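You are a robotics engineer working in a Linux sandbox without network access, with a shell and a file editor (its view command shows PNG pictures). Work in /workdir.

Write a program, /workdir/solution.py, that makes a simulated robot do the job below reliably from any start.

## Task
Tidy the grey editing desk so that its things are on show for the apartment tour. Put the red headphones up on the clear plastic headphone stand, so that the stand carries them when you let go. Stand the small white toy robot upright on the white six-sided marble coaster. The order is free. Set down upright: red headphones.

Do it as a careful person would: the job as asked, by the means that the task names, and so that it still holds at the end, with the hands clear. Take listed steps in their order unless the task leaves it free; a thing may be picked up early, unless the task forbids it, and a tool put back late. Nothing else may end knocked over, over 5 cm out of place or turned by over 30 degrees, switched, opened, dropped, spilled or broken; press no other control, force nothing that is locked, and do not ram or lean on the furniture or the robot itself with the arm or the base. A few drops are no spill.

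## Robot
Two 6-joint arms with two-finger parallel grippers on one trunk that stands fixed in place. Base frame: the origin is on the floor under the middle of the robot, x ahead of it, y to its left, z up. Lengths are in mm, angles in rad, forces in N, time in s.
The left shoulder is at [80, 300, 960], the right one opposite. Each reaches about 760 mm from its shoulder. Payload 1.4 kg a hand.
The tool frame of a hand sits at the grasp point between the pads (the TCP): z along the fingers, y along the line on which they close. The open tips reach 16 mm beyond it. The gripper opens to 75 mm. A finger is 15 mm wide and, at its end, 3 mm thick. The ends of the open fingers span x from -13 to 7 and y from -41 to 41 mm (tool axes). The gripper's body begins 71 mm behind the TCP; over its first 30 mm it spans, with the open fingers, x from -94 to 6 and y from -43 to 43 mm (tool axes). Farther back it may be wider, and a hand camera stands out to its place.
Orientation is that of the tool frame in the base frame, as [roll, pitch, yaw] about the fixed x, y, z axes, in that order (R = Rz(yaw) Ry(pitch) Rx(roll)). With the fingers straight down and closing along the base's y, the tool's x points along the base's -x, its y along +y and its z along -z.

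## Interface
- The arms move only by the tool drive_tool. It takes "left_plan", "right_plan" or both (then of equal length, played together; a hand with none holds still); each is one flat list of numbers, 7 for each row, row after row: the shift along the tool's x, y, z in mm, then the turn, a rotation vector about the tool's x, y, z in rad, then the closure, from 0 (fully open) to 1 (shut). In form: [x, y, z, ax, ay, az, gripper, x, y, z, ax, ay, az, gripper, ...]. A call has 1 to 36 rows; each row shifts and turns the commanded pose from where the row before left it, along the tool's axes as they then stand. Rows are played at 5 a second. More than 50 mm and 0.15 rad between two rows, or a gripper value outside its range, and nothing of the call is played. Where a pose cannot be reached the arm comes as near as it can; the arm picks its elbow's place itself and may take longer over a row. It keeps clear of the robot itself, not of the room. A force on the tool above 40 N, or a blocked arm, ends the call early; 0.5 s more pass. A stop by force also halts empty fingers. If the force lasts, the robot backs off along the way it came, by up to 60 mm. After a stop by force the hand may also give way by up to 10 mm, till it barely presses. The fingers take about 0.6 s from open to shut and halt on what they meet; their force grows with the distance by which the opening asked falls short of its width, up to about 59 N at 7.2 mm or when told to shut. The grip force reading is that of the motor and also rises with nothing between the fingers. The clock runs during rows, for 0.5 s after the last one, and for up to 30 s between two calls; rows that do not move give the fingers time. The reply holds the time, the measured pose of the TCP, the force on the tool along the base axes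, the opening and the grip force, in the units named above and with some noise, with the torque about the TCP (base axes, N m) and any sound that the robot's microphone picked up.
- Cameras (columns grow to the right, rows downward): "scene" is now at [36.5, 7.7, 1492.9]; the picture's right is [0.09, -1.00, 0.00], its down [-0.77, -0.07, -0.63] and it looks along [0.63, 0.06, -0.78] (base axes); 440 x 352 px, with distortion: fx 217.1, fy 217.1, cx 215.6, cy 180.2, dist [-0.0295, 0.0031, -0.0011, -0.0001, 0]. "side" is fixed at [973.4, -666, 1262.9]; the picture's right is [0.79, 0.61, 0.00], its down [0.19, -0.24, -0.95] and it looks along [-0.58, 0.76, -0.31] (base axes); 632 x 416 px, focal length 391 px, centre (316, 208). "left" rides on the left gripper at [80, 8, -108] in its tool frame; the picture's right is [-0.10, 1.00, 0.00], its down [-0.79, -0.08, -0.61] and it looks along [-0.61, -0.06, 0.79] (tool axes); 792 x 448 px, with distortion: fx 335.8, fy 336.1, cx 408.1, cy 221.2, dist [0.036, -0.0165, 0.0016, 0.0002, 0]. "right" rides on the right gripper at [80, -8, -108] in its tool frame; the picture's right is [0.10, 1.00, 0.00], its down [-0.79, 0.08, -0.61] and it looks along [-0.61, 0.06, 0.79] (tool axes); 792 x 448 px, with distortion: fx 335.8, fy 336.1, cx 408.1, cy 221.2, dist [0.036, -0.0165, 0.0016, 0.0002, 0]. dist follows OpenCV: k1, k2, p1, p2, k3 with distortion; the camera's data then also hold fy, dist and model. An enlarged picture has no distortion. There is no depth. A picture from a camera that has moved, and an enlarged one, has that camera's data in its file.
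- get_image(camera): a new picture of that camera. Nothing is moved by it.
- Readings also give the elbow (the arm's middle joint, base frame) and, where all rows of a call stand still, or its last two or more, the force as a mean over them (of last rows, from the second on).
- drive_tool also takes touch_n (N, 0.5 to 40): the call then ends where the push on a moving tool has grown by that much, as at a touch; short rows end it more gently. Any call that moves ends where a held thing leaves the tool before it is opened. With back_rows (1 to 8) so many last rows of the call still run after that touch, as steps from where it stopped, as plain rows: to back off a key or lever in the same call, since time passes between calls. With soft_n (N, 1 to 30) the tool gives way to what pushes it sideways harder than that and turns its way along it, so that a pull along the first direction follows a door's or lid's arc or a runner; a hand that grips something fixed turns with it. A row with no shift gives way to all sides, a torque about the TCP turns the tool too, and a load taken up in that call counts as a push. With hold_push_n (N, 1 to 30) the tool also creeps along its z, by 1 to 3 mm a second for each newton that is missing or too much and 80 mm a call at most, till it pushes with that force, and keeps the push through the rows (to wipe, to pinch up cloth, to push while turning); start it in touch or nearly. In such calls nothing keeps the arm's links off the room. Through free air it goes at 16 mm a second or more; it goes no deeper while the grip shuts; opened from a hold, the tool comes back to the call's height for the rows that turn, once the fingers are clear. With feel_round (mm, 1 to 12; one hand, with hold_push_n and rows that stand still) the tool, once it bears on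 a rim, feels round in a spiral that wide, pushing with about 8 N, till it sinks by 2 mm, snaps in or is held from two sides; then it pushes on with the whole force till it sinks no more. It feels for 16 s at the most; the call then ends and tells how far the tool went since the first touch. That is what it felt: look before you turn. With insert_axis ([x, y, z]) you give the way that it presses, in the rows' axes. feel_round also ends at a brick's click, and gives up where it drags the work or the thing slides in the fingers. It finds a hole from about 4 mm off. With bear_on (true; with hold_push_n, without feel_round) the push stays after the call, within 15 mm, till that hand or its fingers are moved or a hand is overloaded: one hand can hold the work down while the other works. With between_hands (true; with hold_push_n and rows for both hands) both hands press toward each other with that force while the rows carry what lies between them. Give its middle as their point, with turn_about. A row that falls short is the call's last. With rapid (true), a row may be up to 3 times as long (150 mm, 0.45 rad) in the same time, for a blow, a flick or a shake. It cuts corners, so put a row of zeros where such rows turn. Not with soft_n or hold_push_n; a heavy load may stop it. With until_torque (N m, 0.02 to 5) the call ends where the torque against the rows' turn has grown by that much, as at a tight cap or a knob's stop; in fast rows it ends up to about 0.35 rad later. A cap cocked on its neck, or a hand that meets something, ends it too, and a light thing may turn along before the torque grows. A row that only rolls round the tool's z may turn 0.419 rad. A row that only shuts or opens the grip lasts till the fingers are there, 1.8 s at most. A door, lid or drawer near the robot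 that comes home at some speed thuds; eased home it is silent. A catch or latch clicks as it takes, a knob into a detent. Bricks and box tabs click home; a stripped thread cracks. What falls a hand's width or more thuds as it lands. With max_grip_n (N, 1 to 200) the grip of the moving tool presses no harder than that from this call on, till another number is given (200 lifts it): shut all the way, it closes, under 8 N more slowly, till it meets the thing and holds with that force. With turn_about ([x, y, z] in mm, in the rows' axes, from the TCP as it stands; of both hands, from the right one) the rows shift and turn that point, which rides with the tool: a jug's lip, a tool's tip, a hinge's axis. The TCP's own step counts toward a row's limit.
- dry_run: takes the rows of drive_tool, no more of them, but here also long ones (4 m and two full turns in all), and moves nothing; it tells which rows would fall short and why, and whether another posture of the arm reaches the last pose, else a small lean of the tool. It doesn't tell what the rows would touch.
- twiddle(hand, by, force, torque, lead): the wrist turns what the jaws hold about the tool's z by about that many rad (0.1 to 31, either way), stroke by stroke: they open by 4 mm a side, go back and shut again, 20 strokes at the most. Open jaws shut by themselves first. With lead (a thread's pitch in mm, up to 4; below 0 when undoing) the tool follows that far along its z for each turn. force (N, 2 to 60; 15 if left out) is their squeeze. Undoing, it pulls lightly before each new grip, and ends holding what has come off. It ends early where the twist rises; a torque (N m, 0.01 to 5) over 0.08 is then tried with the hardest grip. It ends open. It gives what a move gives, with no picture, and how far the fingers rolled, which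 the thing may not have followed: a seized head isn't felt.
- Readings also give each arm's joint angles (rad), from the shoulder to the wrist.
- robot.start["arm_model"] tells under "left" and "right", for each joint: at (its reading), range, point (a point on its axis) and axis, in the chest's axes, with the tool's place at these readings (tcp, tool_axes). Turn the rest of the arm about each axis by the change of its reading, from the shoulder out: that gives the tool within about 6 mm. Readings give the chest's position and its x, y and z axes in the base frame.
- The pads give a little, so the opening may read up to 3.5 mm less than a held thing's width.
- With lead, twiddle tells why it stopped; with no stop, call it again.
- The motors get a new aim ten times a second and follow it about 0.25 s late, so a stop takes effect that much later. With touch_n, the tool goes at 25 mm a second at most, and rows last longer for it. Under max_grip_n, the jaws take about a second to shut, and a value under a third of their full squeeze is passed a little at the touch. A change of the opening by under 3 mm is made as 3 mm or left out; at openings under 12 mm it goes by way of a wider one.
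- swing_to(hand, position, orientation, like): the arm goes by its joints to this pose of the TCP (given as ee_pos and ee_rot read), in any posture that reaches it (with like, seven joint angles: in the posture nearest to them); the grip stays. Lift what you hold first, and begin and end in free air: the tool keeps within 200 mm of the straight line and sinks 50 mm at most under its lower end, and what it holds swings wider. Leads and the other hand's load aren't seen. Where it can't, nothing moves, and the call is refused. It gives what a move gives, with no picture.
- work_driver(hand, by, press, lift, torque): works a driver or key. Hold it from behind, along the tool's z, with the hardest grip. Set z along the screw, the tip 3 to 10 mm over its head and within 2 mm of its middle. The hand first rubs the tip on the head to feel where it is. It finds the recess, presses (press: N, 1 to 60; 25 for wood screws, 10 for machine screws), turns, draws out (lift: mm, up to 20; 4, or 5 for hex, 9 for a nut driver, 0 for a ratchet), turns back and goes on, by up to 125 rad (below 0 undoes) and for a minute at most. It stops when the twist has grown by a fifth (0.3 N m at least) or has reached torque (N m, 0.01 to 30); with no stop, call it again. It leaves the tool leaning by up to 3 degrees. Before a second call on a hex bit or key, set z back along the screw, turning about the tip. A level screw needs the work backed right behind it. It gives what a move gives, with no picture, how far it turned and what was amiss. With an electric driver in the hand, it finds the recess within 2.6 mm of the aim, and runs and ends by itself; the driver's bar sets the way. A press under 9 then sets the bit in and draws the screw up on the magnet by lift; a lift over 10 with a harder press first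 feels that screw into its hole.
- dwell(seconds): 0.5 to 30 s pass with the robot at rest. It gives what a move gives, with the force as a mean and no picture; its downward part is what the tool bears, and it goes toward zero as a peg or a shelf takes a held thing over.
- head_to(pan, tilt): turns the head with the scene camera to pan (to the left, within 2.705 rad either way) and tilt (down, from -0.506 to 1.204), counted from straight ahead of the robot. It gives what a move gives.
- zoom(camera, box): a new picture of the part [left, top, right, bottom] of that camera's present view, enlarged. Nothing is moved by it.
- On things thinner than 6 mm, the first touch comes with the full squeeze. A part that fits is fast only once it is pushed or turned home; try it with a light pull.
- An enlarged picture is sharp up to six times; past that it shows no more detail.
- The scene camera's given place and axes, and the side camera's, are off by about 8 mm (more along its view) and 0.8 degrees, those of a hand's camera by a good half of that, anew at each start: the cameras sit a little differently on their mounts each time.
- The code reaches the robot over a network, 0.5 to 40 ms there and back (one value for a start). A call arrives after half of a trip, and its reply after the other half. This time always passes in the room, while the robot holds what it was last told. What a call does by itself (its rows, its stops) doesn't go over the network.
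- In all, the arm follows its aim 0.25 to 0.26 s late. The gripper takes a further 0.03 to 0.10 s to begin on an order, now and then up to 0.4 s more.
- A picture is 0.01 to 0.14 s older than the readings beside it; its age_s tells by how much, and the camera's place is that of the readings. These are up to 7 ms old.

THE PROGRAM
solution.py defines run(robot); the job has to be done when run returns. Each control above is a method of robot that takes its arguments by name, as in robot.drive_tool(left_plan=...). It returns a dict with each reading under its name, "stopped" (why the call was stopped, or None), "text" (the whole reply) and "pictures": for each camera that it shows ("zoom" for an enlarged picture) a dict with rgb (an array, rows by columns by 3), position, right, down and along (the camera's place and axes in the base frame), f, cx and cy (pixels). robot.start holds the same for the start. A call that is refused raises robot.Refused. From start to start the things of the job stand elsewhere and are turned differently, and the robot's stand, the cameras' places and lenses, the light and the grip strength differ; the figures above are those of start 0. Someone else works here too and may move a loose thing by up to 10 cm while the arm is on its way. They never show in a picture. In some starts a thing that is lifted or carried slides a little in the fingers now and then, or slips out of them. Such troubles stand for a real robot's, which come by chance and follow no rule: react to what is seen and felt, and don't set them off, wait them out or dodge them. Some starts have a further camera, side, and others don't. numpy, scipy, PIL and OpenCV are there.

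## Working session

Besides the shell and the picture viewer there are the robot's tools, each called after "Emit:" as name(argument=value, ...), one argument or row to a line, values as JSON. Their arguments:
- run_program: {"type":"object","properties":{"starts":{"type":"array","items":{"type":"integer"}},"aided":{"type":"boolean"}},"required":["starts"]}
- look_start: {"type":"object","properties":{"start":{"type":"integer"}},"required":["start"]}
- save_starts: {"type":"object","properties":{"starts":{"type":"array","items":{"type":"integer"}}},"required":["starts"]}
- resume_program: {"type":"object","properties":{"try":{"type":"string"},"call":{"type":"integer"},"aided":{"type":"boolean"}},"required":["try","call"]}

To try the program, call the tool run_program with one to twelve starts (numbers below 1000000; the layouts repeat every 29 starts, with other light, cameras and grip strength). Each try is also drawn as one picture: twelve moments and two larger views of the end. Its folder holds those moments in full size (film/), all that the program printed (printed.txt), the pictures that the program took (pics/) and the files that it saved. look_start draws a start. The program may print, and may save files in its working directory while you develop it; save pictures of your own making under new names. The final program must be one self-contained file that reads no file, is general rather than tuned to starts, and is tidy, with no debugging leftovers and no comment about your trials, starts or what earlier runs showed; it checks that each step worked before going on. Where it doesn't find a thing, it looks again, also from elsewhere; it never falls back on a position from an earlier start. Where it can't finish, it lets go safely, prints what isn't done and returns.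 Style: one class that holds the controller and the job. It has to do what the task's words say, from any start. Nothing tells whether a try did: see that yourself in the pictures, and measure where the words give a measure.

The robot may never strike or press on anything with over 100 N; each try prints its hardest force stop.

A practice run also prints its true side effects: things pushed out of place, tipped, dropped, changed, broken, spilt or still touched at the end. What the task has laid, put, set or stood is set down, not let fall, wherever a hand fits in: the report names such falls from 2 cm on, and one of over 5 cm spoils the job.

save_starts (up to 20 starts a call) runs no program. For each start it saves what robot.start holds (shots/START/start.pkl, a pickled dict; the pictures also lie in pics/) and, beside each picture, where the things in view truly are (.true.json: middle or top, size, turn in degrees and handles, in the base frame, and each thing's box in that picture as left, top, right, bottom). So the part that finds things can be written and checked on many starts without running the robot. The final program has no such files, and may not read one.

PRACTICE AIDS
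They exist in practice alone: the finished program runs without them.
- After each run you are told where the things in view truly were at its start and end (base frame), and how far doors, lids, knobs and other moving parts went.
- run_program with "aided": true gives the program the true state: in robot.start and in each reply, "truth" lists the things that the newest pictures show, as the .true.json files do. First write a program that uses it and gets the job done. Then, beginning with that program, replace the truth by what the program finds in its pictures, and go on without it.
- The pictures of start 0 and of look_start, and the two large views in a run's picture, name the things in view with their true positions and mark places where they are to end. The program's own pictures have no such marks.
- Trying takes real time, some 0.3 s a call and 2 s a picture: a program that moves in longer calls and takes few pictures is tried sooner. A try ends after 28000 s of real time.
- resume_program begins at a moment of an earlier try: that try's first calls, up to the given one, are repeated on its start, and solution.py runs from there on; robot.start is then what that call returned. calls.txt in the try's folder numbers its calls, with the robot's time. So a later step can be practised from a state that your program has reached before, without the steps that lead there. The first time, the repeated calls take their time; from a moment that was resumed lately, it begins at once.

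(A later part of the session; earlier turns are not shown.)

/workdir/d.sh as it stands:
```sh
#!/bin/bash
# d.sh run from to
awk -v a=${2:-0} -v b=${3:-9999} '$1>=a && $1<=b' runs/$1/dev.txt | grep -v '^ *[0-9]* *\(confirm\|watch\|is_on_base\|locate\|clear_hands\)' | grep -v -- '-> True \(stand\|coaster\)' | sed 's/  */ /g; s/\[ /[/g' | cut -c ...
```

Emit:
run_program(
  starts=[15,0,14,27,19,8],
  aided=true,
)

```text
start 15: the program ran to its end; ended at 133 s after 122 calls; force stops 0; side effects: none; picture: runs/027_start15/film.png
truly, at the start (base frame, mm): red headphones middle [460.0, 63.0, 794.0], turned 45.0 degrees; headphone stand middle [733.0, -235.0, 880.0], turned 45.0 degrees; toy robot middle [709.0, 207.0, 917.0], turned -93.0 degrees; marble coaster middle [652.0, -95.0, 765.0], turned -134.0 degrees; wide video plug middle [308.0, 451.0, 764.0], turned -148.0 degrees; charging cable middle [616.0, 341.0, 763.0]; memory stick middle [244.0, 565.0, 864.0], turned -41.0 degrees; left monitor middle [392.0, 615.0, 935.0], turned -26.0 degrees; left monitor screen middle [383.0, 599.0, 1080.0], turned to -0.0 degrees (shut -2.0, open 18.0); left desk drawer middle [139.0, 447.0, 683.0], slid to 0.0 (shut 0.0, open 300.0); right monitor middle [779.0, 228.0, 935.0], turned -66.0 degrees; right desk drawer middle [595.0, -9.0, 683.0], slid to 0.0 (shut 0.0, open 180.0); left white drawer middle [228.0, 672.0, 792.0], slid to 0.0 (shut 0.0, open 180.0); right monitor screen middle [762.0, 221.0, 1080.0], turned to -0.0 degrees (shut -2.0, open 18.0); card reader middle [228.0, 692.0, 868.0], turned -57.0 degrees; printer print button middle [805.0, -380.0, 777.0], slid to -0.0 (shut 0.0, open 2.0)
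truly, at the end (base frame, mm): red headphones middle [737.0, -235.0, 905.0], turned 70.0 degrees; headphone stand middle [734.0, -235.0, 880.0], turned 45.0 degrees; toy robot middle [655.0, -96.0, 819.0], turned -132.0 degrees; marble coaster middle [652.0, -95.0, 765.0], turned -134.0 degrees; wide video plug middle [308.0, 451.0, 764.0], turned -148.0 degrees; memory stick middle [244.0, 565.0, 864.0], turned -41.0 degrees; left monitor screen middle [383.0, 599.0, 1080.0], turned to -0.0 degrees (shut -2.0, open 18.0); left monitor middle [392.0, 615.0, 935.0], turned -26.0 degrees; charging cable middle [616.0, 341.0, 763.0]; left desk drawer middle [139.0, 447.0, 683.0], slid to 0.0 (shut 0.0, open 300.0); card reader middle [228.0, 692.0, 868.0], turned -57.0 degrees; left white drawer middle [228.0, 672.0, 792.0], slid to 0.0 (shut 0.0, open 180.0)
truly, parts that move: left monitor screen turns from -2 (shut) to 18 (open) degrees: -0 at the start, -0 to -0 on the way, -0 at the end; left desk drawer slides from 0 (shut) to 300 (open) mm: 0 at the start, 0 to 0 on the way, 0 at the end; right desk drawer slides from 0 (shut) to 180 (open) mm: 0 at the start, 0 to 0 on the way, 0 at the end; left white drawer slides from 0 (shut) to 180 (open) mm: 0 at the start, 0 to 0 on the way, 0 at the end; right monitor screen turns from -2 (shut) to 18 (open) degrees: -0 at the start, -0.1 to -0 on the way, -0.1 at the end; printer print button slides from 0 (shut) to 2 (open) mm: -0 at the start, -0 to -0 on the way, -0 at the end; left monitor power button slides from 0 (shut) to 2 (open) mm: -0 at the start, -0 to -0 on the way, -0 at the end; right white drawer slides from 0 (shut) to 180 (open) mm: 0 at the start, 0 to 0 on the way, 0 at the end
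INJECTED headphones [588. 247. 937.] -> [638. 250. 919.] 6
Setback with the headphones: the right arm was stopped: injected.
INJECTED toy [345. 558. 957.] -> [337. 588. 917.] 0
Setback with the toy: the load slipped out of the fingers.
Done: the headphones on the stand.
Done: the toy on the coaster.
calls 122 cpu 34

start 0: the program ran to its end; ended at 419 s after 397 calls; force stops 0; side effects: red headphones was dropped, not set down; picture: runs/027_start0/film.png
truly, at the start (base frame, mm): red headphones middle [425.0, 28.0, 794.0], turned 45.0 degrees; headphone stand middle [634.0, -265.0, 880.0], turned -151.0 degrees; toy robot middle [674.0, 172.0, 917.0], turned -93.0 degrees; marble coaster middle [695.0, -104.0, 765.0], turned 142.0 degrees; wide video plug middle [273.0, 416.0, 764.0], turned -148.0 degrees; left monitor middle [356.0, 580.0, 935.0], turned -26.0 degrees; memory stick middle [208.0, 530.0, 864.0], turned -41.0 degrees; left monitor screen middle [347.0, 563.0, 1080.0], turned to -0.0 degrees (shut -2.0, open 18.0); right desk drawer middle [560.0, -45.0, 683.0], slid to 0.0 (shut 0.0, open 180.0); right monitor middle [744.0, 192.0, 935.0], turned -66.0 degrees; right monitor screen middle [726.0, 186.0, 1080.0], turned to -0.0 degrees (shut -2.0, open 18.0); left white drawer middle [192.0, 637.0, 792.0], slid to 0.0 (shut 0.0, open 180.0); card reader middle [192.0, 656.0, 868.0], turned -57.0 degrees; plug adapter middle [122.0, 631.0, 863.0], turned -20.0 degrees; right white drawer middle [759.0, 70.0, 792.0], slid to 0.0 (shut 0.0, open 180.0)
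truly, at the end (base frame, mm): red headphones middle [582.0, -199.0, 797.0], turned 62.0 degrees; headphone stand middle [654.0, -291.0, 880.0], turned -140.0 degrees; toy robot middle [699.0, -98.0, 819.0], turned 71.0 degrees; marble coaster middle [695.0, -104.0, 765.0], turned 142.0 degrees; wide video plug middle [273.0, 416.0, 764.0], turned -148.0 degrees; left monitor screen middle [347.0, 563.0, 1080.0], turned to -0.0 degrees (shut -2.0, open 18.0); memory stick middle [208.0, 530.0, 864.0], turned -41.0 degrees; left monitor middle [356.0, 580.0, 935.0], turned -26.0 degrees; charging cable middle [580.0, 306.0, 763.0]; card reader middle [192.0, 656.0, 868.0], turned -57.0 degrees; left white drawer middle [192.0, 637.0, 792.0], slid to 0.0 (shut 0.0, open 180.0); right desk drawer middle [560.0, -45.0, 683.0], slid to 0.0 (shut 0.0, open 180.0); right monitor screen middle [726.0, 186.0, 1080.0], turned to -0.1 degrees (shut -2.0, open 18.0); right monitor middle [744.0, 192.0, 935.0], turned -66.0 degrees
truly, parts that move: left monitor screen turns from -2 (shut) to 18 (open) degrees: -0 at the start, -0 to -0 on the way, -0 at the end; right desk drawer slides from 0 (shut) to 180 (open) mm: 0 at the start, 0 to 0 on the way, 0 at the end; right monitor screen turns from -2 (shut) to 18 (open) degrees: -0 at the start, -0.1 to -0 on the way, -0.1 at the end; left white drawer slides from 0 (shut) to 180 (open) mm: 0 at the start, 0 to 0 on the way, 0 at the end; right white drawer slides from 0 (shut) to 180 (open) mm: 0 at the start, 0 to 0 on the way, 0 at the end; left monitor power button slides from 0 (shut) to 2 (open) mm: -0 at the start, -0 to -0 on the way, -0 at the end; right monitor power button slides from 0 (shut) to 2 (open) mm: -0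 at the start, -0 to -0 on the way, -0 at the end; printer print button slides from 0 (shut) to 2 (open) mm: -0 at the start, -0 to -0 on the way, -0 at the end
INJECTED headphones [481. 265. 910.] -> [559. 270. 797.] 98
Setback with the headphones: the load slipped out of the fingers.
Setback with the headphones: no hand can take the headphones to the stand.
Setback with the headphones: no hand can take the headphones to the stand.
Setback with the headphones: no hand can take the headphones to the stand.
INJECTED toy [348. 515. 955.] -> [245. 604. 879.] 86
Setback with the toy: the load slipped out of the fingers.
Setback with the toy: the toy or the goal kept shifting.
Setback with the toy: the toy can't be put there with this grip.
Setback with the toy: the load slipped out of the fingers.
Setback with the toy: the left arm was stopped: out of reach.
Setback with the toy: the load slipped out of the fingers.
Setback with the toy: the load slipped out of the fingers.
Setback with the headphones: no hand can take the headphones to the stand.
Setback with the headphones: no hand can take the headphones to the stand.
Setback with the headphones: no hand can take the headphones to the stand.
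Setback with the headphones: no hand can take the headphones to the stand.
Setback with the headphones: no hand can take the headphones to the stand.
Setback with the headphones: no hand can take the headphones to the stand.
Not done: the headphones on the stand.
Done: the toy on the coaster.
calls 397 cpu 122

start 14: the program ran to its end; ended at 362 s after 278 calls; force stops 0; side effects: red headphones was dropped, not set down; picture: runs/027_start14/film.png
truly, at the start (base frame, mm): red headphones middle [425.0, 28.0, 794.0], turned 45.0 degrees; headphone stand middle [618.0, -242.0, 880.0], turned -24.0 degrees; toy robot middle [674.0, 172.0, 917.0], turned -93.0 degrees; marble coaster middle [673.0, -92.0, 765.0], turned -12.0 degrees; power adapter middle [472.0, 348.0, 771.0], turned 125.0 degrees; video cable middle [390.0, 434.0, 763.0]; wide video plug middle [273.0, 416.0, 764.0], turned -148.0 degrees; left monitor middle [356.0, 580.0, 935.0], turned -26.0 degrees; memory stick middle [208.0, 530.0, 864.0], turned -41.0 degrees; left monitor screen middle [347.0, 563.0, 1080.0], turned to -0.0 degrees (shut -2.0, open 18.0); right desk drawer middle [560.0, -45.0, 683.0], slid to 0.0 (shut 0.0, open 180.0); right monitor middle [744.0, 192.0, 935.0], turned -66.0 degrees; right monitor screen middle [726.0, 186.0, 1080.0], turned to -0.0 degrees (shut -2.0, open 18.0); left white drawer middle [192.0, 637.0, 792.0], slid to 0.0 (shut 0.0, open 180.0); card reader middle [192.0, 656.0, 868.0], turned -57.0 degrees; printer power button middle [794.0, -391.0, 777.0], slid to -0.0 (shut 0.0, open 2.0)
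truly, at the end (base frame, mm): red headphones middle [602.0, -117.0, 798.0], turned 89.0 degrees; headphone stand middle [620.0, -246.0, 880.0], turned -24.0 degrees; toy robot middle [662.0, -88.0, 819.0], turned -121.0 degrees; marble coaster middle [673.0, -92.0, 765.0], turned -12.0 degrees; wide video plug middle [273.0, 416.0, 764.0], turned -148.0 degrees; video cable middle [390.0, 434.0, 763.0]; power adapter middle [472.0, 348.0, 771.0], turned 125.0 degrees; left monitor screen middle [347.0, 563.0, 1080.0], turned to -0.0 degrees (shut -2.0, open 18.0); memory stick middle [208.0, 530.0, 864.0], turned -41.0 degrees; left monitor middle [356.0, 580.0, 935.0], turned -26.0 degrees; charging cable middle [580.0, 306.0, 763.0]; card reader middle [192.0, 656.0, 868.0], turned -57.0 degrees; left white drawer middle [192.0, 637.0, 792.0], slid to 0.0 (shut 0.0, open 180.0); right monitor screen middle [726.0, 186.0, 1080.0], turned to -0.1 degrees (shut -2.0, open 18.0); right desk drawer middle [560.0, -45.0, 683.0], slid to 0.0 (shut 0.0, open 180.0)
truly, parts that move: left monitor screen turns from -2 (shut) to 18 (open) degrees: -0 at the start, -0 to -0 on the way, -0 at the end; right desk drawer slides from 0 (shut) to 180 (open) mm: 0 at the start, 0 to 0 on the way, 0 at the end; right monitor screen turns from -2 (shut) to 18 (open) degrees: -0 at the start, -0.1 to -0 on the way, -0.1 at the end; left white drawer slides from 0 (shut) to 180 (open) mm: 0 at the start, 0 to 0 on the way, 0 at the end; printer power button slides from 0 (shut) to 2 (open) mm: -0 at the start, -0 to -0 on the way, -0 at the end; left monitor power button slides from 0 (shut) to 2 (open) mm: -0 at the start, -0 to -0 on the way, -0 at the end; right white drawer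 slides from 0 (shut) to 180 (open) mm: 0 at the start, 0 to 0 on the way, 0 at the end; right monitor power button slides from 0 (shut) to 2 (open) mm: -0 at the start, -0 to -0 on the way, -0 at the end
INJECTED headphones [473. 261. 931.] -> [496. 335. 798.] 97
Setback with the headphones: the load slipped out of the fingers.
Setback with the headphones: no hand can take the headphones to the stand.
Setback with the headphones: no hand can take the headphones to the stand.
Setback with the headphones: no hand can take the headphones to the stand.
Setback with the toy: the load slipped out of the fingers.
INJECTED toy [276. 394. 830.] -> [273. 380. 780.] 88
Setback with the toy: the load slipped out of the fingers.
Setback with the toy: the load slipped out of the fingers.
Setback with the toy: the load slipped out of the fingers.
Setback with the headphones: no hand can take the headphones to the stand.
Setback with the headphones: no hand can take the headphones to the stand.
Setback with the headphones: no hand can take the headphones to the stand.
Setback with the headphones: no hand can take the headphones to the stand.
Setback with the headphones: no hand can take the headphones to the stand.
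Setback with the headphones: no hand can take the headphones to the stand.
Not done: the headphones on the stand.
Done: the toy on the coaster.
calls 278 cpu 154

start 27: the program ran to its end; ended at 1065 s after 352 calls; force stops 0; side effects: red headphones was dropped, not set down; picture: runs/027_start27/film.png
truly, at the start (base frame, mm): red headphones middle [425.0, 28.0, 794.0], turned 45.0 degrees; headphone stand middle [802.0, -187.0, 880.0], turned -146.0 degrees; toy robot middle [674.0, 172.0, 917.0], turned -93.0 degrees; marble coaster middle [574.0, -153.0, 765.0], turned -19.0 degrees; video cable middle [390.0, 434.0, 763.0]; wide video plug middle [273.0, 416.0, 764.0], turned -148.0 degrees; left monitor middle [356.0, 580.0, 935.0], turned -26.0 degrees; memory stick middle [208.0, 530.0, 864.0], turned -41.0 degrees; left monitor screen middle [347.0, 563.0, 1080.0], turned to -0.0 degrees (shut -2.0, open 18.0); right desk drawer middle [560.0, -45.0, 683.0], slid to 0.0 (shut 0.0, open 180.0); right monitor middle [744.0, 192.0, 935.0], turned -66.0 degrees; right monitor screen middle [726.0, 186.0, 1080.0], turned to -0.0 degrees (shut -2.0, open 18.0); left white drawer middle [192.0, 637.0, 792.0], slid to 0.0 (shut 0.0, open 180.0); card reader middle [192.0, 656.0, 868.0], turned -57.0 degrees; plug adapter middle [122.0, 631.0, 863.0], turned -20.0 degrees; right white drawer middle [759.0, 70.0, 792.0], slid to 0.0 (shut 0.0, open 180.0)
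truly, at the end (base frame, mm): red headphones middle [811.0, -345.0, 798.0], turned 36.0 degrees; headphone stand middle [802.0, -187.0, 880.0], turned -146.0 degrees; toy robot middle [581.0, -156.0, 819.0], turned 41.0 degrees; marble coaster middle [574.0, -153.0, 765.0], turned -19.0 degrees; wide video plug middle [273.0, 416.0, 764.0], turned -148.0 degrees; video cable middle [390.0, 434.0, 763.0]; left monitor screen middle [347.0, 563.0, 1080.0], turned to -0.0 degrees (shut -2.0, open 18.0); memory stick middle [208.0, 530.0, 864.0], turned -41.0 degrees; left monitor power button middle [562.0, 442.0, 936.0], slid to -0.0 (shut 0.0, open 2.0); left monitor middle [356.0, 580.0, 935.0], turned -26.0 degrees; charging cable middle [580.0, 306.0, 763.0]; card reader middle [192.0, 656.0, 868.0], turned -57.0 degrees; left white drawer middle [192.0, 637.0, 792.0], slid to 0.0 (shut 0.0, open 180.0); plug adapter middle [122.0, 631.0, 863.0], turned -20.0 degrees; right monitor screen middle [726.0, 186.0, 1080.0], turned to -0.1 degrees (shut -2.0, open 18.0); right desk drawer middle [560.0, -45.0, 683.0], slid to 0.0 (shut 0.0, open 180.0)
truly, parts that move: left monitor screen turns from -2 (shut) to 18 (open) degrees: -0 at the start, -0 to -0 on the way, -0 at the end; right desk drawer slides from 0 (shut) to 180 (open) mm: 0 at the start, 0 to 0 on the way, 0 at the end; right monitor screen turns from -2 (shut) to 18 (open) degrees: -0 at the start, -0.1 to -0 on the way, -0.1 at the end; left white drawer slides from 0 (shut) to 180 (open) mm: 0 at the start, 0 to 0 on the way, 0 at the end; right white drawer slides from 0 (shut) to 180 (open) mm: 0 at the start, 0 to 0 on the way, 0 at the end; left monitor power button slides from 0 (shut) to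 2 (open) mm: -0 at the start, -0 to -0 on the way, -0 at the end; right monitor power button slides from 0 (shut) to 2 (open) mm: -0 at the start, -0 to -0 on the way, -0 at the end; printer power button slides from 0 (shut) to 2 (open) mm: -0 at the start, -0 to -0 on the way, -0 at the end
INJECTED headphones [ 603.  382. 1009.] -> [814. 315. 798.] 95
Setback with the headphones: the load slipped out of the fingers.
Setback with the headphones: the headphones can't be found.
Setback with the headphones: the headphones can't be found.
Setback with the headphones: the headphones can't be found.
INJECTED toy [347. 392. 952.] -> [283. 391. 780.] 88
Setback with the toy: the load slipped out of the fingers.
Setback with the toy: the coaster is gone from its place.
Setback with the toy: the load slipped out of the fingers.
Setback with the toy: the toy can't be made out in the hand.
Setback with the toy: the toy can't be made out in the hand.
Setback with the toy: the load slipped out of the fingers.
Setback with the headphones: the headphones can't be found.
Setback with the headphones: the headphones can't be found.
Setback with the headphones: the headphones can't be found.
Setback with the headphones: the headphones can't be found.
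Setback with the headphones: the headphones can't be found.
Setback with the headphones: the headphones can't be found.
Not done: the headphones on the stand.
Done: the toy on the coaster.
calls 352 cpu 792

start 19: the program ran to its end; ended at 353 s after 323 calls; force stops 0; side effects: none; picture: runs/027_start19/film.png
truly, at the start (base frame, mm): red headphones middle [460.0, -7.0, 794.0], turned 45.0 degrees; headphone stand middle [757.0, -323.0, 880.0], turned 64.0 degrees; toy robot middle [709.0, 136.0, 917.0], turned -93.0 degrees; marble coaster middle [694.0, -150.0, 765.0], turned 177.0 degrees; wide video plug middle [308.0, 380.0, 764.0], turned -148.0 degrees; left monitor middle [392.0, 544.0, 935.0], turned -26.0 degrees; charging cable middle [616.0, 270.0, 763.0]; left monitor screen middle [383.0, 528.0, 1080.0], turned to -0.0 degrees (shut -2.0, open 18.0); left desk drawer middle [139.0, 376.0, 683.0], slid to 0.0 (shut 0.0, open 300.0); left white drawer middle [228.0, 601.0, 792.0], slid to 0.0 (shut 0.0, open 180.0); right desk drawer middle [595.0, -80.0, 683.0], slid to 0.0 (shut 0.0, open 180.0); card reader middle [228.0, 621.0, 868.0], turned -57.0 degrees; plug adapter middle [157.0, 595.0, 863.0], turned -20.0 degrees; right monitor middle [779.0, 157.0, 935.0], turned -66.0 degrees; right monitor screen middle [762.0, 150.0, 1080.0], turned to -0.0 degrees (shut -2.0, open 18.0)
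truly, at the end (base frame, mm): red headphones middle [759.0, -325.0, 905.0], turned 87.0 degrees; headphone stand middle [757.0, -323.0, 880.0], turned 64.0 degrees; toy robot middle [700.0, -148.0, 819.0], turned -72.0 degrees; marble coaster middle [695.0, -150.0, 765.0], turned 177.0 degrees; left monitor screen middle [383.0, 528.0, 1080.0], turned to -0.0 degrees (shut -2.0, open 18.0); memory stick middle [244.0, 495.0, 864.0], turned -41.0 degrees; wide video plug middle [308.0, 380.0, 764.0], turned -148.0 degrees; left monitor middle [392.0, 544.0, 935.0], turned -26.0 degrees; card reader middle [228.0, 621.0, 868.0], turned -57.0 degrees; left white drawer middle [228.0, 601.0, 792.0], slid to 0.0 (shut 0.0, open 180.0); left desk drawer middle [139.0, 376.0, 683.0], slid to 0.0 (shut 0.0, open 300.0); charging cable middle [616.0, 270.0, 763.0]; right desk drawer middle [595.0, -80.0, 683.0], slid to 0.0 (shut 0.0, open 180.0)
truly, parts that move: left monitor screen turns from -2 (shut) to 18 (open) degrees: -0 at the start, -0 to -0 on the way, -0 at the end; left desk drawer slides from 0 (shut) to 300 (open) mm: 0 at the start, 0 to 0 on the way, 0 at the end; left white drawer slides from 0 (shut) to 180 (open) mm: 0 at the start, 0 to 0 on the way, 0 at the end; right desk drawer slides from 0 (shut) to 180 (open) mm: 0 at the start, 0 to 0 on the way, 0 at the end; right monitor screen turns from -2 (shut) to 18 (open) degrees: -0 at the start, -0.1 to -0 on the way, -0.1 at the end; left monitor power button slides from 0 (shut) to 2 (open) mm: -0 at the start, -0 to -0 on the way, -0 at the end; right white drawer slides from 0 (shut) to 180 (open) mm: 0 at the start, 0 to 0 on the way, -0 at the end; right monitor power button slides from 0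 (shut) to 2 (open) mm: -0 at the start, -0 to -0 on the way, -0 at the end
INJECTED headphones [508. 282. 910.] -> [587. 274. 799.] 98
Setback with the headphones: the load slipped out of the fingers.
INJECTED headphones [468. 317. 856.] -> [520. 307. 797.] 98
Setback with the headphones: the load slipped out of the fingers.
Setback with the headphones: the headphones must have been moved.
INJECTED toy [345. 391. 948.] -> [361. 323. 787.] 86
Setback with the toy: the load slipped out of the fingers.
Done: the headphones on the stand.
Done: the toy on the coaster.
calls 323 cpu 89

start 8: the program ran to its end; ended at 851 s after 260 calls; force stops 0; side effects: red headphones on the floor; red headphones was dropped, not set down; picture: runs/027_start8/film.png
truly, at the start (base frame, mm): red headphones middle [425.0, 28.0, 794.0], turned 45.0 degrees; headphone stand middle [643.0, -308.0, 880.0], turned -38.0 degrees; toy robot middle [674.0, 172.0, 917.0], turned -93.0 degrees; marble coaster middle [619.0, -76.0, 765.0], turned 152.0 degrees; wide video plug middle [273.0, 416.0, 764.0], turned -148.0 degrees; charging cable middle [580.0, 306.0, 763.0]; left monitor power button middle [562.0, 442.0, 936.0], slid to -0.0 (shut 0.0, open 2.0); left monitor middle [356.0, 580.0, 935.0], turned -26.0 degrees; memory stick middle [208.0, 530.0, 864.0], turned -41.0 degrees; left monitor screen middle [347.0, 563.0, 1080.0], turned to -0.0 degrees (shut -2.0, open 18.0); right monitor middle [744.0, 192.0, 935.0], turned -66.0 degrees; right desk drawer middle [560.0, -45.0, 683.0], slid to 0.0 (shut 0.0, open 180.0); right monitor screen middle [726.0, 186.0, 1080.0], turned to -0.0 degrees (shut -2.0, open 18.0); left white drawer middle [192.0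, 637.0, 792.0], slid to 0.0 (shut 0.0, open 180.0); card reader middle [192.0, 656.0, 868.0], turned -57.0 degrees; plug adapter middle [122.0, 631.0, 863.0], turned -20.0 degrees
truly, at the end (base frame, mm): red headphones middle [808.0, -160.0, 34.0], turned -78.0 degrees; headphone stand middle [645.0, -309.0, 880.0], turned -38.0 degrees; toy robot middle [619.0, -72.0, 819.0], turned 123.0 degrees; marble coaster middle [619.0, -76.0, 765.0], turned 152.0 degrees; wide video plug middle [273.0, 416.0, 764.0], turned -148.0 degrees; left monitor screen middle [347.0, 563.0, 1080.0], turned to -0.0 degrees (shut -2.0, open 18.0); left monitor power button middle [562.0, 442.0, 936.0], slid to -0.0 (shut 0.0, open 2.0); memory stick middle [208.0, 530.0, 864.0], turned -41.0 degrees; left monitor middle [356.0, 580.0, 935.0], turned -26.0 degrees; charging cable middle [580.0, 306.0, 763.0]; card reader middle [192.0, 656.0, 868.0], turned -57.0 degrees; left white drawer middle [192.0, 637.0, 792.0], slid to 0.0 (shut 0.0, open 180.0); right monitor screen middle [726.0, 186.0, 1080.0], turned to -0.1 degrees (shut -2.0, open 18.0); right desk drawer middle [560.0, -45.0, 683.0], slid to -0.0 (shut 0.0, open 180.0)
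truly, parts that move: left monitor power button slides from 0 (shut) to 2 (open) mm: -0 at the start, -0 to -0 on the way, -0 at the end; left monitor screen turns from -2 (shut) to 18 (open) degrees: -0 at the start, -0 to -0 on the way, -0 at the end; right desk drawer slides from 0 (shut) to 180 (open) mm: 0 at the start, 0 to 0 on the way, -0 at the end; right monitor screen turns from -2 (shut) to 18 (open) degrees: -0 at the start, -0.1 to -0 on the way, -0.1 at the end; left white drawer slides from 0 (shut) to 180 (open) mm: 0 at the start, 0 to 0 on the way, 0 at the end; right white drawer slides from 0 (shut) to 180 (open) mm: 0 at the start, 0 to 0 on the way, 0 at the end; right monitor power button slides from 0 (shut) to 2 (open) mm: -0 at the start, -0 to -0 on the way, -0 at the end; printer print button slides from 0 (shut) to 2 (open) mm: -0 at the start, -0 to -0 on the way, -0 at the end
INJECTED headphones [591. 198. 940.] -> [657. 458.  33.] 101
Setback with the headphones: the load slipped out of the fingers.
Setback with the headphones: the headphones can't be found.
Setback with the headphones: the headphones can't be found.
Setback with the headphones: the headphones can't be found.
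INJECTED toy [347. 404. 959.] -> [337. 446. 808.] 0
Setback with the toy: the load slipped out of the fingers.
Setback with the headphones: the headphones can't be found.
Setback with the headphones: the headphones can't be found.
Setback with the headphones: the headphones can't be found.
Setback with the headphones: the headphones can't be found.
Setback with the headphones: the headphones can't be found.
Setback with the headphones: the headphones can't be found.
Not done: the headphones on the stand.
Done: the toy on the coaster.
calls 260 cpu 647
```

```bash
cd /workdir && for s in 0 14 27; do echo "== $s"; ./d.sh 027_start$s 40 400 200 | grep -E "^ *[0-9]+ (-> (left|right) g|XX (carry|pick|set_down|lower|hang|draw|come|look_for|travel)|pick toy|put_aside)" | grep -v "XX travel" | cut -c1-110; done
```

```text
== 0
 47 -> left g4 stop None
 47 pick toy left 53
 65 XX come_down the load slipped out of the fingers
 65 XX carry the load slipped out of the fingers
 72 -> left g9 stop [419.9 48.5 808. ] yaw -59 tilt 0.0
 72 pick toy left 53
 81 put_aside
143 XX carry the toy or the goal kept shifting
145 XX carry the toy can't be put there with this grip
145 put_aside
192 -> right g8 stop None
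192 pick toy right 53
206 XX carry the load slipped out of the fingers
213 -> left g2 stop None
213 pick toy left 53
217 XX pick the left arm was stopped: out of reach
222 -> right g7 stop [469.6 -0.8 808. ] yaw -120 tilt 0.0
222 pick toy right 53
231 put_aside
265 -> right g8 stop None
265 pick toy right 53
283 XX carry the load slipped out of the fingers
290 -> left g1155 stop [419.9 48.5 779. ] yaw 29 tilt 86.0
290 pick toy left 54.800000000000004
299 put_aside
304 XX carry the load slipped out of the fingers
311 -> right g20 stop None
311 pick toy right 53
== 14
 68 -> left g2 stop None
 68 pick toy left 53
 79 XX draw_clear the load slipped out of the fingers
 86 -> left g25 stop [437.2 39.5 808. ] yaw 119 tilt 0.0
 86 pick toy left 53
 96 put_aside
102 XX come_down the load slipped out of the fingers
102 XX carry the load slipped out of the fingers
109 -> left g25 stop [437.2 39.5 808. ] yaw 119 tilt 0.0
109 pick toy left 53
120 put_aside
134 XX carry the load slipped out of the fingers
141 -> left g1263 stop [437.2 39.5 779. ] yaw -30 tilt 86.0
141 pick toy left 58.05699719744278
150 put_aside
155 XX carry the load slipped out of the fingers
162 -> right g23 stop [387.5 88.7 808. ] yaw -149 tilt 0.0
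162 pick toy right 53
171 put_aside
205 -> left g6 stop None
205 pick toy left 53
== 27
 84 -> left g2 stop None
 84 pick toy left 53
 99 XX come_down the load slipped out of the fingers
 99 XX carry the load slipped out of the fingers
115 -> right g25 stop None
115 pick toy right 53
129 XX carry the coaster is gone from its place
137 XX carry the load slipped out of the fingers
155 -> right g48 stop None
155 pick toy right 41
169 XX carry the toy can't be made out in the hand
171 XX carry the toy can't be made out in the hand
171 put_aside
174 XX carry the load slipped out of the fingers
191 -> left g20 stop None
191 pick toy left 53
```

```bash
cd /workdir && ./d.sh 027_start0 76 146 190 | grep -v "search fingers" | grep -E "drive|search toy|XX" | cut -c1-165 | sed -n '1,42p'; echo ....; ./d.sh 027_start0 198 206 190 | grep -E "drive|search toy|XX";./d.sh 027_start0 272 283 190 | grep -E "drive|search toy|XX"
```

```text
 76 drive left 8 t=86 [519. 278.4 942.6] F [-5.7, 1.2, -1.6] gap 75.1 
 77 search toy 30 0.68 [588.5 270.5 880. ] yaw -97 tilt 83.8 TRUE [594. 259. 879.] yaw 84 tilt 86 0.4s
 78 drive left 3 t=88 [543.2 277.1 919.4] F [-5.0, -0.1, -0.9] gap 75.1 
 79 search toy 30 0.67 [591.3 270.5 878.8] yaw -97 tilt 84.3 TRUE [594. 259. 879.] yaw 84 tilt 86 0.4s
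 80 drive left 4 t=90 [560.2 275.1 884.5] F [-6.7, 0.6, -0.2] gap 75.1 
 81 drive left 4 t=92 [560.5 274.9 884.4] F [-3.4, 0.2, 0.0] gap 53.0 
 82 drive left 4 t=94 [552.9 275.8 897.6] F [-3.6, -0.2, -3.1] gap 53.0 load [582.4 271.1 891.2] yaw -97 tilt 82.3 TRUE [586. 260. 891.] yaw 83 tilt 84 
 83 drive left 2 t=94 [555.4 275.9 915.6] F [0.5, 0.1, -2.1] gap 53.0 load [585.2 271.3 910.2] yaw -97 tilt 84.3 TRUE [589. 260. 909.] yaw 83 tilt 86 
 85 search toy 17 0.63 [588.2 273. 910.2] yaw -95 tilt 85.6 TRUE [589. 260. 909.] yaw 83 tilt 86 0.3s
 86 drive left 16 t=98 [405.7 119.2 831.3] F [-0.8, 0.6, 1.6] gap 53.0 load [438.4 116.1 826.9] yaw -95 tilt 87.0 TRUE [441. 108. 826.] yaw 82 tilt 85 
 87 drive left 7 t=101 [403.3 115.8 839.3] F [-2.6, 2.3, 0.1] gap 53.0 load [432.4 103.5 829.2] yaw -119 tilt 76.6 TRUE [436. 98. 830.] yaw 57 tilt 73 
 89 search toy 17 0.56 [431.9 102.7 828.8] yaw -120 tilt 75.7 TRUE [436. 98. 830.] yaw 57 tilt 73 0.3s
 90 drive left 8 t=103 [409.9 105.3 854.2] F [-2.0, 3.2, -0.2] gap 53.0 load [430.9 87.5 835.7] yaw -152 tilt 59.6 TRUE [436. 84. 839.] yaw 25 tilt 57 
 92 search toy 17 0.59 [429.3 87.6 835.8] yaw -153 tilt 58.5 TRUE [436. 84. 839.] yaw 25 tilt 57 0.3s
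 93 drive left 7 t=106 [413.3 90.4 865.7] F [-1.8, 4.1, -0.1] gap 53.0 load [424.4 75.6 839.7] yaw 172 tilt 38.2 TRUE [433. 71. 844.] yaw -8 tilt 36 
 95 search toy 17 0.61 [424.4 75.1 839.2] yaw 172 tilt 38.4 TRUE [433. 71. 844.] yaw -8 tilt 36 0.3s
 96 drive left 8 t=108 [418.9 68.8 874.8] F [-2.7, 6.2, -0.4] gap 53.0 load [422.3 62.2 843.4] yaw 142 tilt 15.4 TRUE [433. 56. 848.] yaw -37 tilt 14 
 98 search toy 17 0.58 [428.9 69.7 843.5] yaw 142 tilt 16.1 TRUE [433. 56. 848.] yaw -37 tilt 14 0.3s
 99 drive left 7 t=110 [419.1 46.1 881.2] F [1.5, -1.1, -0.8] gap 53.0 load [419.6 48.9 849.1] yaw 121 tilt 3.9 TRUE [431. 43. 853.] yaw -58 tilt 5 
101 search toy 17 0.57 [429.1 53.8 849.8] yaw 121 tilt 19.4 TRUE [431. 43. 853.] yaw -58 tilt 5 0.3s
102 drive left 9 t=114 [384.6 97.9 892. ] F [-2.5, 3.9, -0.4] gap 52.7 load [393.5 103.4 859.9] yaw 156 tilt 15.5 TRUE [398. 83. 865.] yaw -22 tilt 9 
104 search toy 17 0.60 [391.4 99.6 858.1] yaw 158 tilt 14.1 TRUE [398. 83. 865.] yaw -22 tilt 9 0.3s
105 drive left 9 t=116 [360.1 145.8 899.6] F [2.2, -3.3, -1.6] gap 52.7 load [369.6 143.2 866.4] yaw -164 tilt 15.8 TRUE [379. 127. 875.] yaw 15 tilt 23 
107 search toy 17 0.63 [372.1 133.6 865.8] yaw -164 tilt 27.6 TRUE [379. 127. 875.] yaw 15 tilt 23 0.2s
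108 drive left 6 t=118 [380.6 114.2 902.2] F [1.2, -1.8, 0.9] gap 52.7 load [387.2 103.6 866.4] yaw 169 tilt 20.0 TRUE [397. 98. 874.] yaw -10 tilt 15 
110 search toy 17 0.60 [388.2 102.4 864. ] yaw 169 tilt 20.7 TRUE [398. 98. 873.] yaw -10 tilt 15 0.3s
111 drive left 7 t=121 [403. 82.9 882.2] F [0.7, -0.9, -1.1] gap 52.4 load [404.4 77.7 841.9] yaw 141 tilt 7.9 TRUE [416. 73. 849.] yaw -37 tilt 4 
113 search toy 17 0.62 [409.3 84.3 844.4] yaw 141 tilt 14.5 TRUE [416. 73. 849.] yaw -37 tilt 4 0.3s
114 drive left 8 t=124 [367.6 100. 887.2] F [-2.1, 2.9, -1.3] gap 52.4 load [377. 97.1 850.2] yaw 174 tilt 15.0 TRUE [385. 83. 858.] yaw -6 tilt 15 
116 search toy 17 0.62 [376.5 97.3 849.9] yaw 174 tilt 15.1 TRUE [385. 83. 858.] yaw -6 tilt 15 0.2s
117 drive left 8 t=126 [330.8 119.3 871.1] F [3.6, -4.2, -0.8] gap 52.4 load [342.5 113.7 835.1] yaw -149 tilt 16.7 TRUE [353. 102. 844.] yaw 30 tilt 23 
119 search toy 17 0.64 [341.6 114.7 835.1] yaw -149 tilt 15.1 TRUE [353. 102. 844.] yaw 30 tilt 23 0.2s
120 drive left 7 t=128 [295.6 134.5 872.4] F [1.7, -2.5, -1.7] gap 52.4 load [310.9 129.1 838.1] yaw -118 tilt 20.6 TRUE [323. 120. 847.] yaw 61 tilt 31 
122 search toy 17 0.65 [318. 124. 839.8] yaw -119 tilt 36.8 TRUE [323. 120. 847.] yaw 61 tilt 31 0.2s
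123 drive left 7 t=131 [328.5 117.7 880.4] F [-0.1, -0.7, -1.0] gap 52.4 load [344.5 103.6 845.4] yaw -148 tilt 31.0 TRUE [353. 101. 854.] yaw 32 tilt 26 
125 search toy 17 0.64 [345.2 103.9 845.4] yaw -148 tilt 31.5 TRUE [353. 101. 854.] yaw 32 tilt 26 0.2s
126 drive left 8 t=133 [361.3 97.1 881.3] F [0.0, 0.4, 1.6] gap 52.4 load [369.8 84.7 843.5] yaw 177 tilt 21.3 TRUE [381. 81. 852.] yaw -2 tilt 16 
128 search toy 17 0.61 [370.5 93.1 844.1] yaw 177 tilt 14.1 TRUE [381. 81. 852.] yaw -2 tilt 17 0.2s
129 drive left 7 t=135 [394.6 74.2 879.4] F [3.0, -5.2, -1.7] gap 52.4 load [396.7 67.5 840. ] yaw 145 tilt 9.6 TRUE [409. 63. 846.] yaw -34 tilt 6 
131 search toy 17 0.62 [401.8 74. 841.7] yaw 145 tilt 14.3 TRUE [409. 63. 846.] yaw -34 tilt 6 0.3s
132 drive left 9 t=138 [354.5 95. 885. ] F [-5.3, 4.7, -0.6] gap 52.4 load [365.1 91. 848.3] yaw -176 tilt 15.6 TRUE [374. 77. 857.] yaw 4 tilt 18 
134 search toy 17 0.63 [364.7 91.5 848.1] yaw -176 tilt 15.7 TRUE [374. 77. 857.] yaw 4 tilt 18 0.2s
....
198 drive right 3 t=199 [416.2 43.7 862. ] F [-3.2, -3.8, 0.9] gap 75.1 
199 search toy 30 0.71 [442.9 59.5 807. ] yaw -61 tilt 0.3 TRUE [449. 49. 808.] yaw -60 tilt 0 0.5s
200 drive right 4 t=201 [441.4 56.8 837.6] F [-4.4, -2.3, 1.1] gap 75.1 
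201 drive right 4 t=203 [443.9 59.3 840.6] F [-2.0, -2.0, 0.9] gap 52.4 
202 drive right 4 t=205 [436.6 54.3 858.1] F [3.1, 3.0, -3.5] gap 52.4 load [437. 54.1 825.5] yaw -61 tilt 1.2 TRUE [442. 42. 825.] yaw -60 tilt 1 
203 drive right 2 t=206 [435.8 54. 866.9] F [3.1, 2.0, -3.7] gap 52.4 load [436.3 54. 834.3] yaw -61 tilt 0.8 TRUE [442. 42. 834.] yaw -60 tilt 1 
205 search toy 17 0.61 [436.1 53.8 834.3] yaw -60 tilt 0.9 TRUE [442. 42. 834.] yaw -60 tilt 1 0.3s
206 drive right 6 t=209 [531.5 25.7 929. ] F [-1.4, -0.2, 0.8] gap 17.7 load [533.2 21.4 896.6] yaw -57 tilt 8.2 TRUE [462. -95. 779.] yaw 113 tilt 86 !!! ['stopped in row 6 (right hand): th
206 XX carry the load slipped out of the fingers
272 drive right 3 t=298 [391.5 64.6 863.5] F [10.4, 4.2, -0.9] gap 74.8 
273 search toy 30 0.74 [376.9 92.9 807.8] yaw 29 tilt 0.1 TRUE [384. 83. 808.] yaw 29 tilt 0 0.4s
274 drive right 4 t=300 [381.9 91.7 849.5] F [1.6, -0.4, 1.9] gap 74.8 
275 drive right 2 t=301 [376.7 89.3 833. ] F [-0.1, -0.2, -0.2] gap 74.8 
276 drive right 1 t=301 [379. 90.2 834.3] F [-9.3, -4.0, 0.1] gap 74.8 
277 drive right 1 t=302 [380. 91.2 838.5] F [-5.2, -4.2, -0.2] gap 74.8 
278 drive right 4 t=304 [380.3 90.7 838.4] F [-3.6, -1.9, -0.4] gap 52.4 
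279 drive right 4 t=306 [378.9 81.7 852.7] F [1.0, 0.3, -3.6] gap 52.4 load [375.5 83.3 822.3] yaw 29 tilt 2.1 TRUE [383. 76. 822.] yaw 30 tilt 2 
280 drive right 2 t=306 [385.9 84.9 870.2] F [5.1, 2.8, -2.0] gap 52.4 load [383.5 87.2 839.8] yaw 29 tilt 0.2 TRUE [391. 80. 839.] yaw 30 tilt 0 
282 search toy 17 0.69 [387.8 87.6 839.2] yaw 29 tilt 0.3 TRUE [391. 80. 839.] yaw 30 tilt 0 0.3s
283 drive right 8 t=310 [489.7 32.4 911.9] F [-8.0, -2.5, 0.3] gap 7.5 load [494.9 33.5 881.2] yaw 12 tilt 5.4 TRUE [457. -15. 780.] yaw 24 tilt 88 !!! ['stopped in row 6 (right hand): the h
283 XX carry the load slipped out of the fingers
```

```bash
cd /workdir && ./d.sh 027_start27 120 175 200 | grep -v "search fingers" | grep -E "drive|search|XX|False" | cut -c1-175
```

```text
120 search toy 30 0.69 [496.3 87.4 776.5] yaw -98 tilt 88.9 TRUE [485. 80. 780.] yaw -99 tilt 88 0.3s
121 drive right 4 t=370 [442.1 98.9 817.5] F [-0.6, 0.0, 1.9] gap 75.0 
122 drive right 1 t=370 [440.5 96.4 809.5] F [-0.3, 1.1, 1.0] gap 75.0 
123 search toy 30 0.62 [494.9 92.6 776.4] yaw -94 tilt 82.5 TRUE [485. 80. 780.] yaw -99 tilt 88 0.3s
124 drive right 4 t=372 [464.7 91.4 785. ] F [-5.8, -4.3, 0.0] gap 75.0 
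125 drive right 4 t=374 [465.2 91.8 785. ] F [-3.7, -4.6, 1.2] gap 53.3 
126 drive right 4 t=376 [455.9 84.8 792.5] F [0.9, -0.1, -3.0] gap 53.3 load [484.3 82.8 785.6] yaw -94 tilt 80.7 TRUE [477. 71. 786.] yaw -99 tilt 86 
127 drive right 3 t=377 [461.4 91.3 815.7] F [0.4, 0.3, -2.4] gap 53.3 load [490. 89.5 809.6] yaw -94 tilt 82.2 TRUE [482. 78. 809.] yaw -99 tilt 88 
129 search toy 17 0.50 [486.9 89.2 809.6] yaw -95 tilt 84.0 TRUE [482. 78. 809.] yaw -99 tilt 88 0.2s
129 search toy 84 0.57 [488.3 87.9 810.5] yaw -98 tilt 87.1 TRUE [482. 78. 809.] yaw -99 tilt 88 0.4s
129 search coaster 6 0.52 [583.5 -142.5 765.5] yaw -18 tilt 0.2 TRUE [574. -153. 765.] yaw -19 tilt 0 0.1s
129 search coaster 0 0.00 None TRUE [574. -153. 765.] yaw -19 tilt 0 0.0s
129 -> False coaster [582.6 -142.3 766.4] yaw 41 tilt 0.3 TRUE [574. -153. 765.] yaw -19 tilt 0
129 XX watch the coaster is gone from its place
129 XX carry the coaster is gone from its place
130 drive right 2 t=379 [462.2 131.7 820.5] F [-6.9, -9.1, -0.7] gap 53.3 load [489.2 128.4 815.2] yaw -97 tilt 87.1 TRUE [484. 119. 814.] yaw -99 tilt 88 
133 search toy 17 0.56 [490.6 127.9 816.1] yaw -98 tilt 89.4 TRUE [484. 119. 814.] yaw -99 tilt 88 0.2s
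134 drive right 7 t=381 [435.9 22.4 851.2] F [5.4, 4.1, -0.6] gap 53.3 load [458.6 16.2 836.5] yaw -115 tilt 64.9 TRUE [450. 9. 838.] yaw -117 tilt 66 
136 search toy 17 0.71 [458.7 16. 836.5] yaw -115 tilt 64.9 TRUE [450. 9. 838.] yaw -117 tilt 66 0.2s
136 search coaster 6 0.00 [558.7 -148.4 765.5] yaw 0 tilt 0.0 TRUE [574. -153. 765.] yaw -19 tilt 0 0.0s
136 search coaster 0 0.00 None TRUE [574. -153. 765.] yaw -19 tilt 0 0.0s
136 -> False coaster [582.7 -142.4 766.4] yaw 41 tilt 0.4 TRUE [574. -153. 765.] yaw -19 tilt 0
137 drive right 7 t=384 [434.9 -28.2 880.9] F [-2.0, -1.0, -0.8] gap 8.7 load [455.3 -34.9 861.6] yaw -128 tilt 54.9 TRUE [422. 27. 808.] yaw -94 tilt 0 !!! ['stopped in row 4
137 XX carry the load slipped out of the fingers
138 drive right 7 t=386 [424.1 -50.5 942.3] F [-0.5, 1.3, -2.9] gap 0.0 
139 drive right 11 t=389 [343. -293.4 963.3] F [2.9, 0.9, 1.7] gap 75.0 
142 search headphones 180 0.33 [801.2 -263.2 795.2] yaw 177 tilt 100.9 TRUE [811. -345. 798.] yaw 36 tilt 95 1.9s
142 search headphones 0 0.00 None TRUE [811. -345. 798.] yaw 36 tilt 95 0.0s
142 search headphones 31 0.30 [813.8 -139.1 903.8] yaw 0 tilt 1.1 TRUE [811. -345. 798.] yaw 36 tilt 95 0.4s
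142 search headphones 612 0.42 [746.7 -285.7 841.3] yaw -116 tilt 50.4 TRUE [811. -345. 798.] yaw 36 tilt 95 5.7s
143 search headphones 60 0.17 [759.4 -287.7 795.4] yaw -109 tilt 100.7 TRUE [811. -345. 798.] yaw 36 tilt 95 0.5s
143 search headphones 0 0.00 None TRUE [811. -345. 798.] yaw 36 tilt 95 0.0s
143 search headphones 31 0.15 [816.5 -157.3 909.1] yaw 9 tilt 2.6 TRUE [811. -345. 798.] yaw 36 tilt 95 0.4s
143 search headphones 204 0.23 [759.6 -265.4 830.7] yaw -142 tilt 62.2 TRUE [811. -345. 798.] yaw 36 tilt 95 1.0s
143 -> False headphones None TRUE [811. -345. 798.] yaw 36 tilt 95
144 search headphones 180 0.27 [836.6 -169. 795.1] yaw 135 tilt 101.1 TRUE [811. -345. 798.] yaw 36 tilt 95 1.7s
144 search headphones 0 0.00 None TRUE [811. -345. 798.] yaw 36 tilt 95 0.0s
144 search headphones 31 0.15 [780.8 -173.1 904.7] yaw 130 tilt 6.7 TRUE [811. -345. 798.] yaw 36 tilt 95 0.4s
144 search headphones 612 0.24 [600.6 42. 849.7] yaw -17 tilt 44.6 TRUE [811. -345. 798.] yaw 36 tilt 95 5.2s
145 search headphones 180 0.33 [798.7 -261.2 794.8] yaw 178 tilt 100.8 TRUE [811. -345. 798.] yaw 36 tilt 95 1.9s
145 search headphones 0 0.00 None TRUE [811. -345. 798.] yaw 36 tilt 95 0.0s
145 search headphones 31 0.23 [812.9 -148.3 912.8] yaw 3 tilt 14.0 TRUE [811. -345. 798.] yaw 36 tilt 95 0.4s
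145 search headphones 612 0.40 [743.3 -286.1 844.9] yaw -115 tilt 49.8 TRUE [811. -345. 798.] yaw 36 tilt 95 5.8s
146 search headphones 60 0.18 [759.9 -287.8 795.2] yaw -109 tilt 100.7 TRUE [811. -345. 798.] yaw 36 tilt 95 0.5s
146 search headphones 0 0.00 None TRUE [811. -345. 798.] yaw 36 tilt 95 0.0s
146 search headphones 31 0.15 [813. -191.7 908.3] yaw 166 tilt 2.0 TRUE [811. -345. 798.] yaw 36 tilt 95 0.4s
146 search headphones 204 0.23 [756.5 -265. 830.7] yaw -142 tilt 61.3 TRUE [811. -345. 798.] yaw 36 tilt 95 1.0s
146 -> False headphones None TRUE [811. -345. 798.] yaw 36 tilt 95
147 search headphones 180 0.32 [799.5 -260.7 795. ] yaw 178 tilt 99.9 TRUE [811. -345. 798.] yaw 36 tilt 95 1.7s
147 search headphones 0 0.00 None TRUE [811. -345. 798.] yaw 36 tilt 95 0.0s
147 search headphones 31 0.20 [812.5 -150.5 895.8] yaw -7 tilt 4.7 TRUE [811. -345. 798.] yaw 36 tilt 95 0.4s
147 search headphones 612 0.30 [798.3 -263.5 826.8] yaw 178 tilt 66.3 TRUE [811. -345. 798.] yaw 36 tilt 95 4.8s
148 drive right 8 t=425 [385.8 -221.7 1023.3] F [-7.1, -3.0, -5.3] gap 75.0 
150 drive right 8 t=428 [342.4 -293. 964.4] F [4.4, 0.9, 2.1] gap 75.0 
150 search headphones 180 0.29 [933.2 78.7 895.6] yaw 170 tilt 101.9 TRUE [811. -345. 798.] yaw 36 tilt 95 2.1s
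150 search headphones 0 0.00 None TRUE [811. -345. 798.] yaw 36 tilt 95 0.0s
150 search headphones 31 0.23 [833.4 -176.2 908. ] yaw 115 tilt 5.7 TRUE [811. -345. 798.] yaw 36 tilt 95 0.6s
150 search headphones 612 0.38 [453.3 464. 907.2] yaw -97 tilt 83.8 TRUE [811. -345. 798.] yaw 36 tilt 95 5.8s
151 drive left 9 t=438 [357.1 150.5 1030.4] F [-5.2, 5.3, -5.0] gap 74.7 
153 drive left 8 t=441 [335.4 328.7 972.7] F [2.1, -0.8, 4.4] gap 74.7 
153 search headphones 180 0.33 [766.6 -261.9 794.9] yaw 179 tilt 101.5 TRUE [811. -345. 798.] yaw 36 tilt 95 1.9s
153 search headphones 0 0.00 None TRUE [811. -345. 798.] yaw 36 tilt 95 0.0s
153 search headphones 31 0.19 [821.2 -201.8 907.9] yaw 76 tilt 8.0 TRUE [811. -345. 798.] yaw 36 tilt 95 0.6s
153 search headphones 612 0.36 [707.5 -273.8 846.7] yaw -112 tilt 44.2 TRUE [811. -345. 798.] yaw 36 tilt 95 5.2s
153 XX locate the headphones can't be found
154 search toy 72 0.70 [429.2 36.6 807.8] yaw -94 tilt 0.3 TRUE [422. 27. 808.] yaw -94 tilt 0 0.7s
155 search toy 24 0.69 [430. 36.7 806.4] yaw -94 tilt 0.7 TRUE [422. 27. 808.] yaw -94 tilt 0 0.2s
155 search toy 252 0.28 [438. 37.5 778.7] yaw 90 tilt 88.0 TRUE [422. 27. 808.] yaw -94 tilt 0 0.6s
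155 -> False off [-152.7 179. -13.3]
156 drive right 18 t=455 [421.7 -100.1 863.7] F [-6.2, -0.5, 0.0] gap 75.0 
158 search toy 130 0.58 [432. 34.9 804.2] yaw -96 tilt 2.9 TRUE [422. 27. 808.] yaw -94 tilt 0 1.2s
159 drive right 6 t=458 [422.8 -27. 871.8] F [0.0, -1.9, 1.9] gap 75.0 
160 search toy 30 0.59 [428.6 36.8 813.3] yaw -95 tilt 1.5 TRUE [422. 27. 808.] yaw -94 tilt 0 0.4s
161 drive right 3 t=459 [423.7 -3.3 849.3] F [-5.2, -3.1, 1.5] gap 75.0 
162 drive right 1 t=460 [427.7 -1.2 853.2] F [-3.6, -2.5, 0.2] gap 75.0 
163 search toy 30 0.59 [429.3 38.2 808.9] yaw -95 tilt 1.8 TRUE [422. 27. 808.] yaw -94 tilt 0 0.5s
164 drive right 4 t=462 [428.8 32.1 836.1] F [-4.0, -2.5, -0.1] gap 75.0 
165 drive right 4 t=465 [431.6 34. 837.2] F [0.8, -0.1, 1.7] gap 41.2 
166 drive right 4 t=466 [426.1 25.6 853.8] F [2.5, 2.4, -3.3] gap 41.2 load [423.6 27.8 824.6] yaw -95 tilt 2.0 TRUE [414. 20. 824.] yaw -95 tilt 2 
167 drive right 2 t=467 [429.3 23. 865.4] F [0.4, 0.4, -2.9] gap 36.3 load [427.5 25.4 836.2] yaw -95 tilt 0.7 TRUE [424. -1. 793.] yaw 110 tilt 99 
169 search toy 17 0.26 [421.9 9.5 866.9] yaw -98 tilt 33.7 TRUE [421. -1. 798.] yaw 50 tilt 98 0.3s
169 search toy 84 0.38 [443.8 67.9 851.5] yaw -102 tilt 35.9 TRUE [421. -1. 798.] yaw 50 tilt 98 0.5s
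169 XX watch the toy can't be made out in the hand
169 XX carry the toy can't be made out in the hand
171 search toy 17 0.34 [423.4 7.5 864.9] yaw -93 tilt 40.5 TRUE [371. 19. 780.] yaw -4 tilt 88 0.3s
171 search toy 84 0.31 [422.4 12.5 867.8] yaw -103 tilt 35.5 TRUE [371. 19. 780.] yaw -4 tilt 88 0.5s
171 XX watch the toy can't be made out in the hand
171 XX carry the toy can't be made out in the hand
173 search toy 17 0.27 [421.7 6. 864.9] yaw -90 tilt 39.9 TRUE [371. 19. 780.] yaw -4 tilt 88 0.3s
173 search toy 84 0.33 [444.1 70.6 855.5] yaw -93 tilt 40.6 TRUE [371. 19. 780.] yaw -4 tilt 88 0.5s
174 drive right 6 t=470 [430.7 24.6 869.4] F [0.1, 0.2, -1.1] gap 0.0 load [429.1 27.4 840.2] yaw -94 tilt 0.2 TRUE [371. 19. 780.] yaw -4 tilt 88 !!! ['stopped in row 1 (righ
174 XX carry the load slipped out of the fingers
174 XX put_aside the load slipped out of the fingers
175 drive right 7 t=472 [427.5 -27.7 906.2] F [5.6, 2.8, -2.0] gap 0.0 
```

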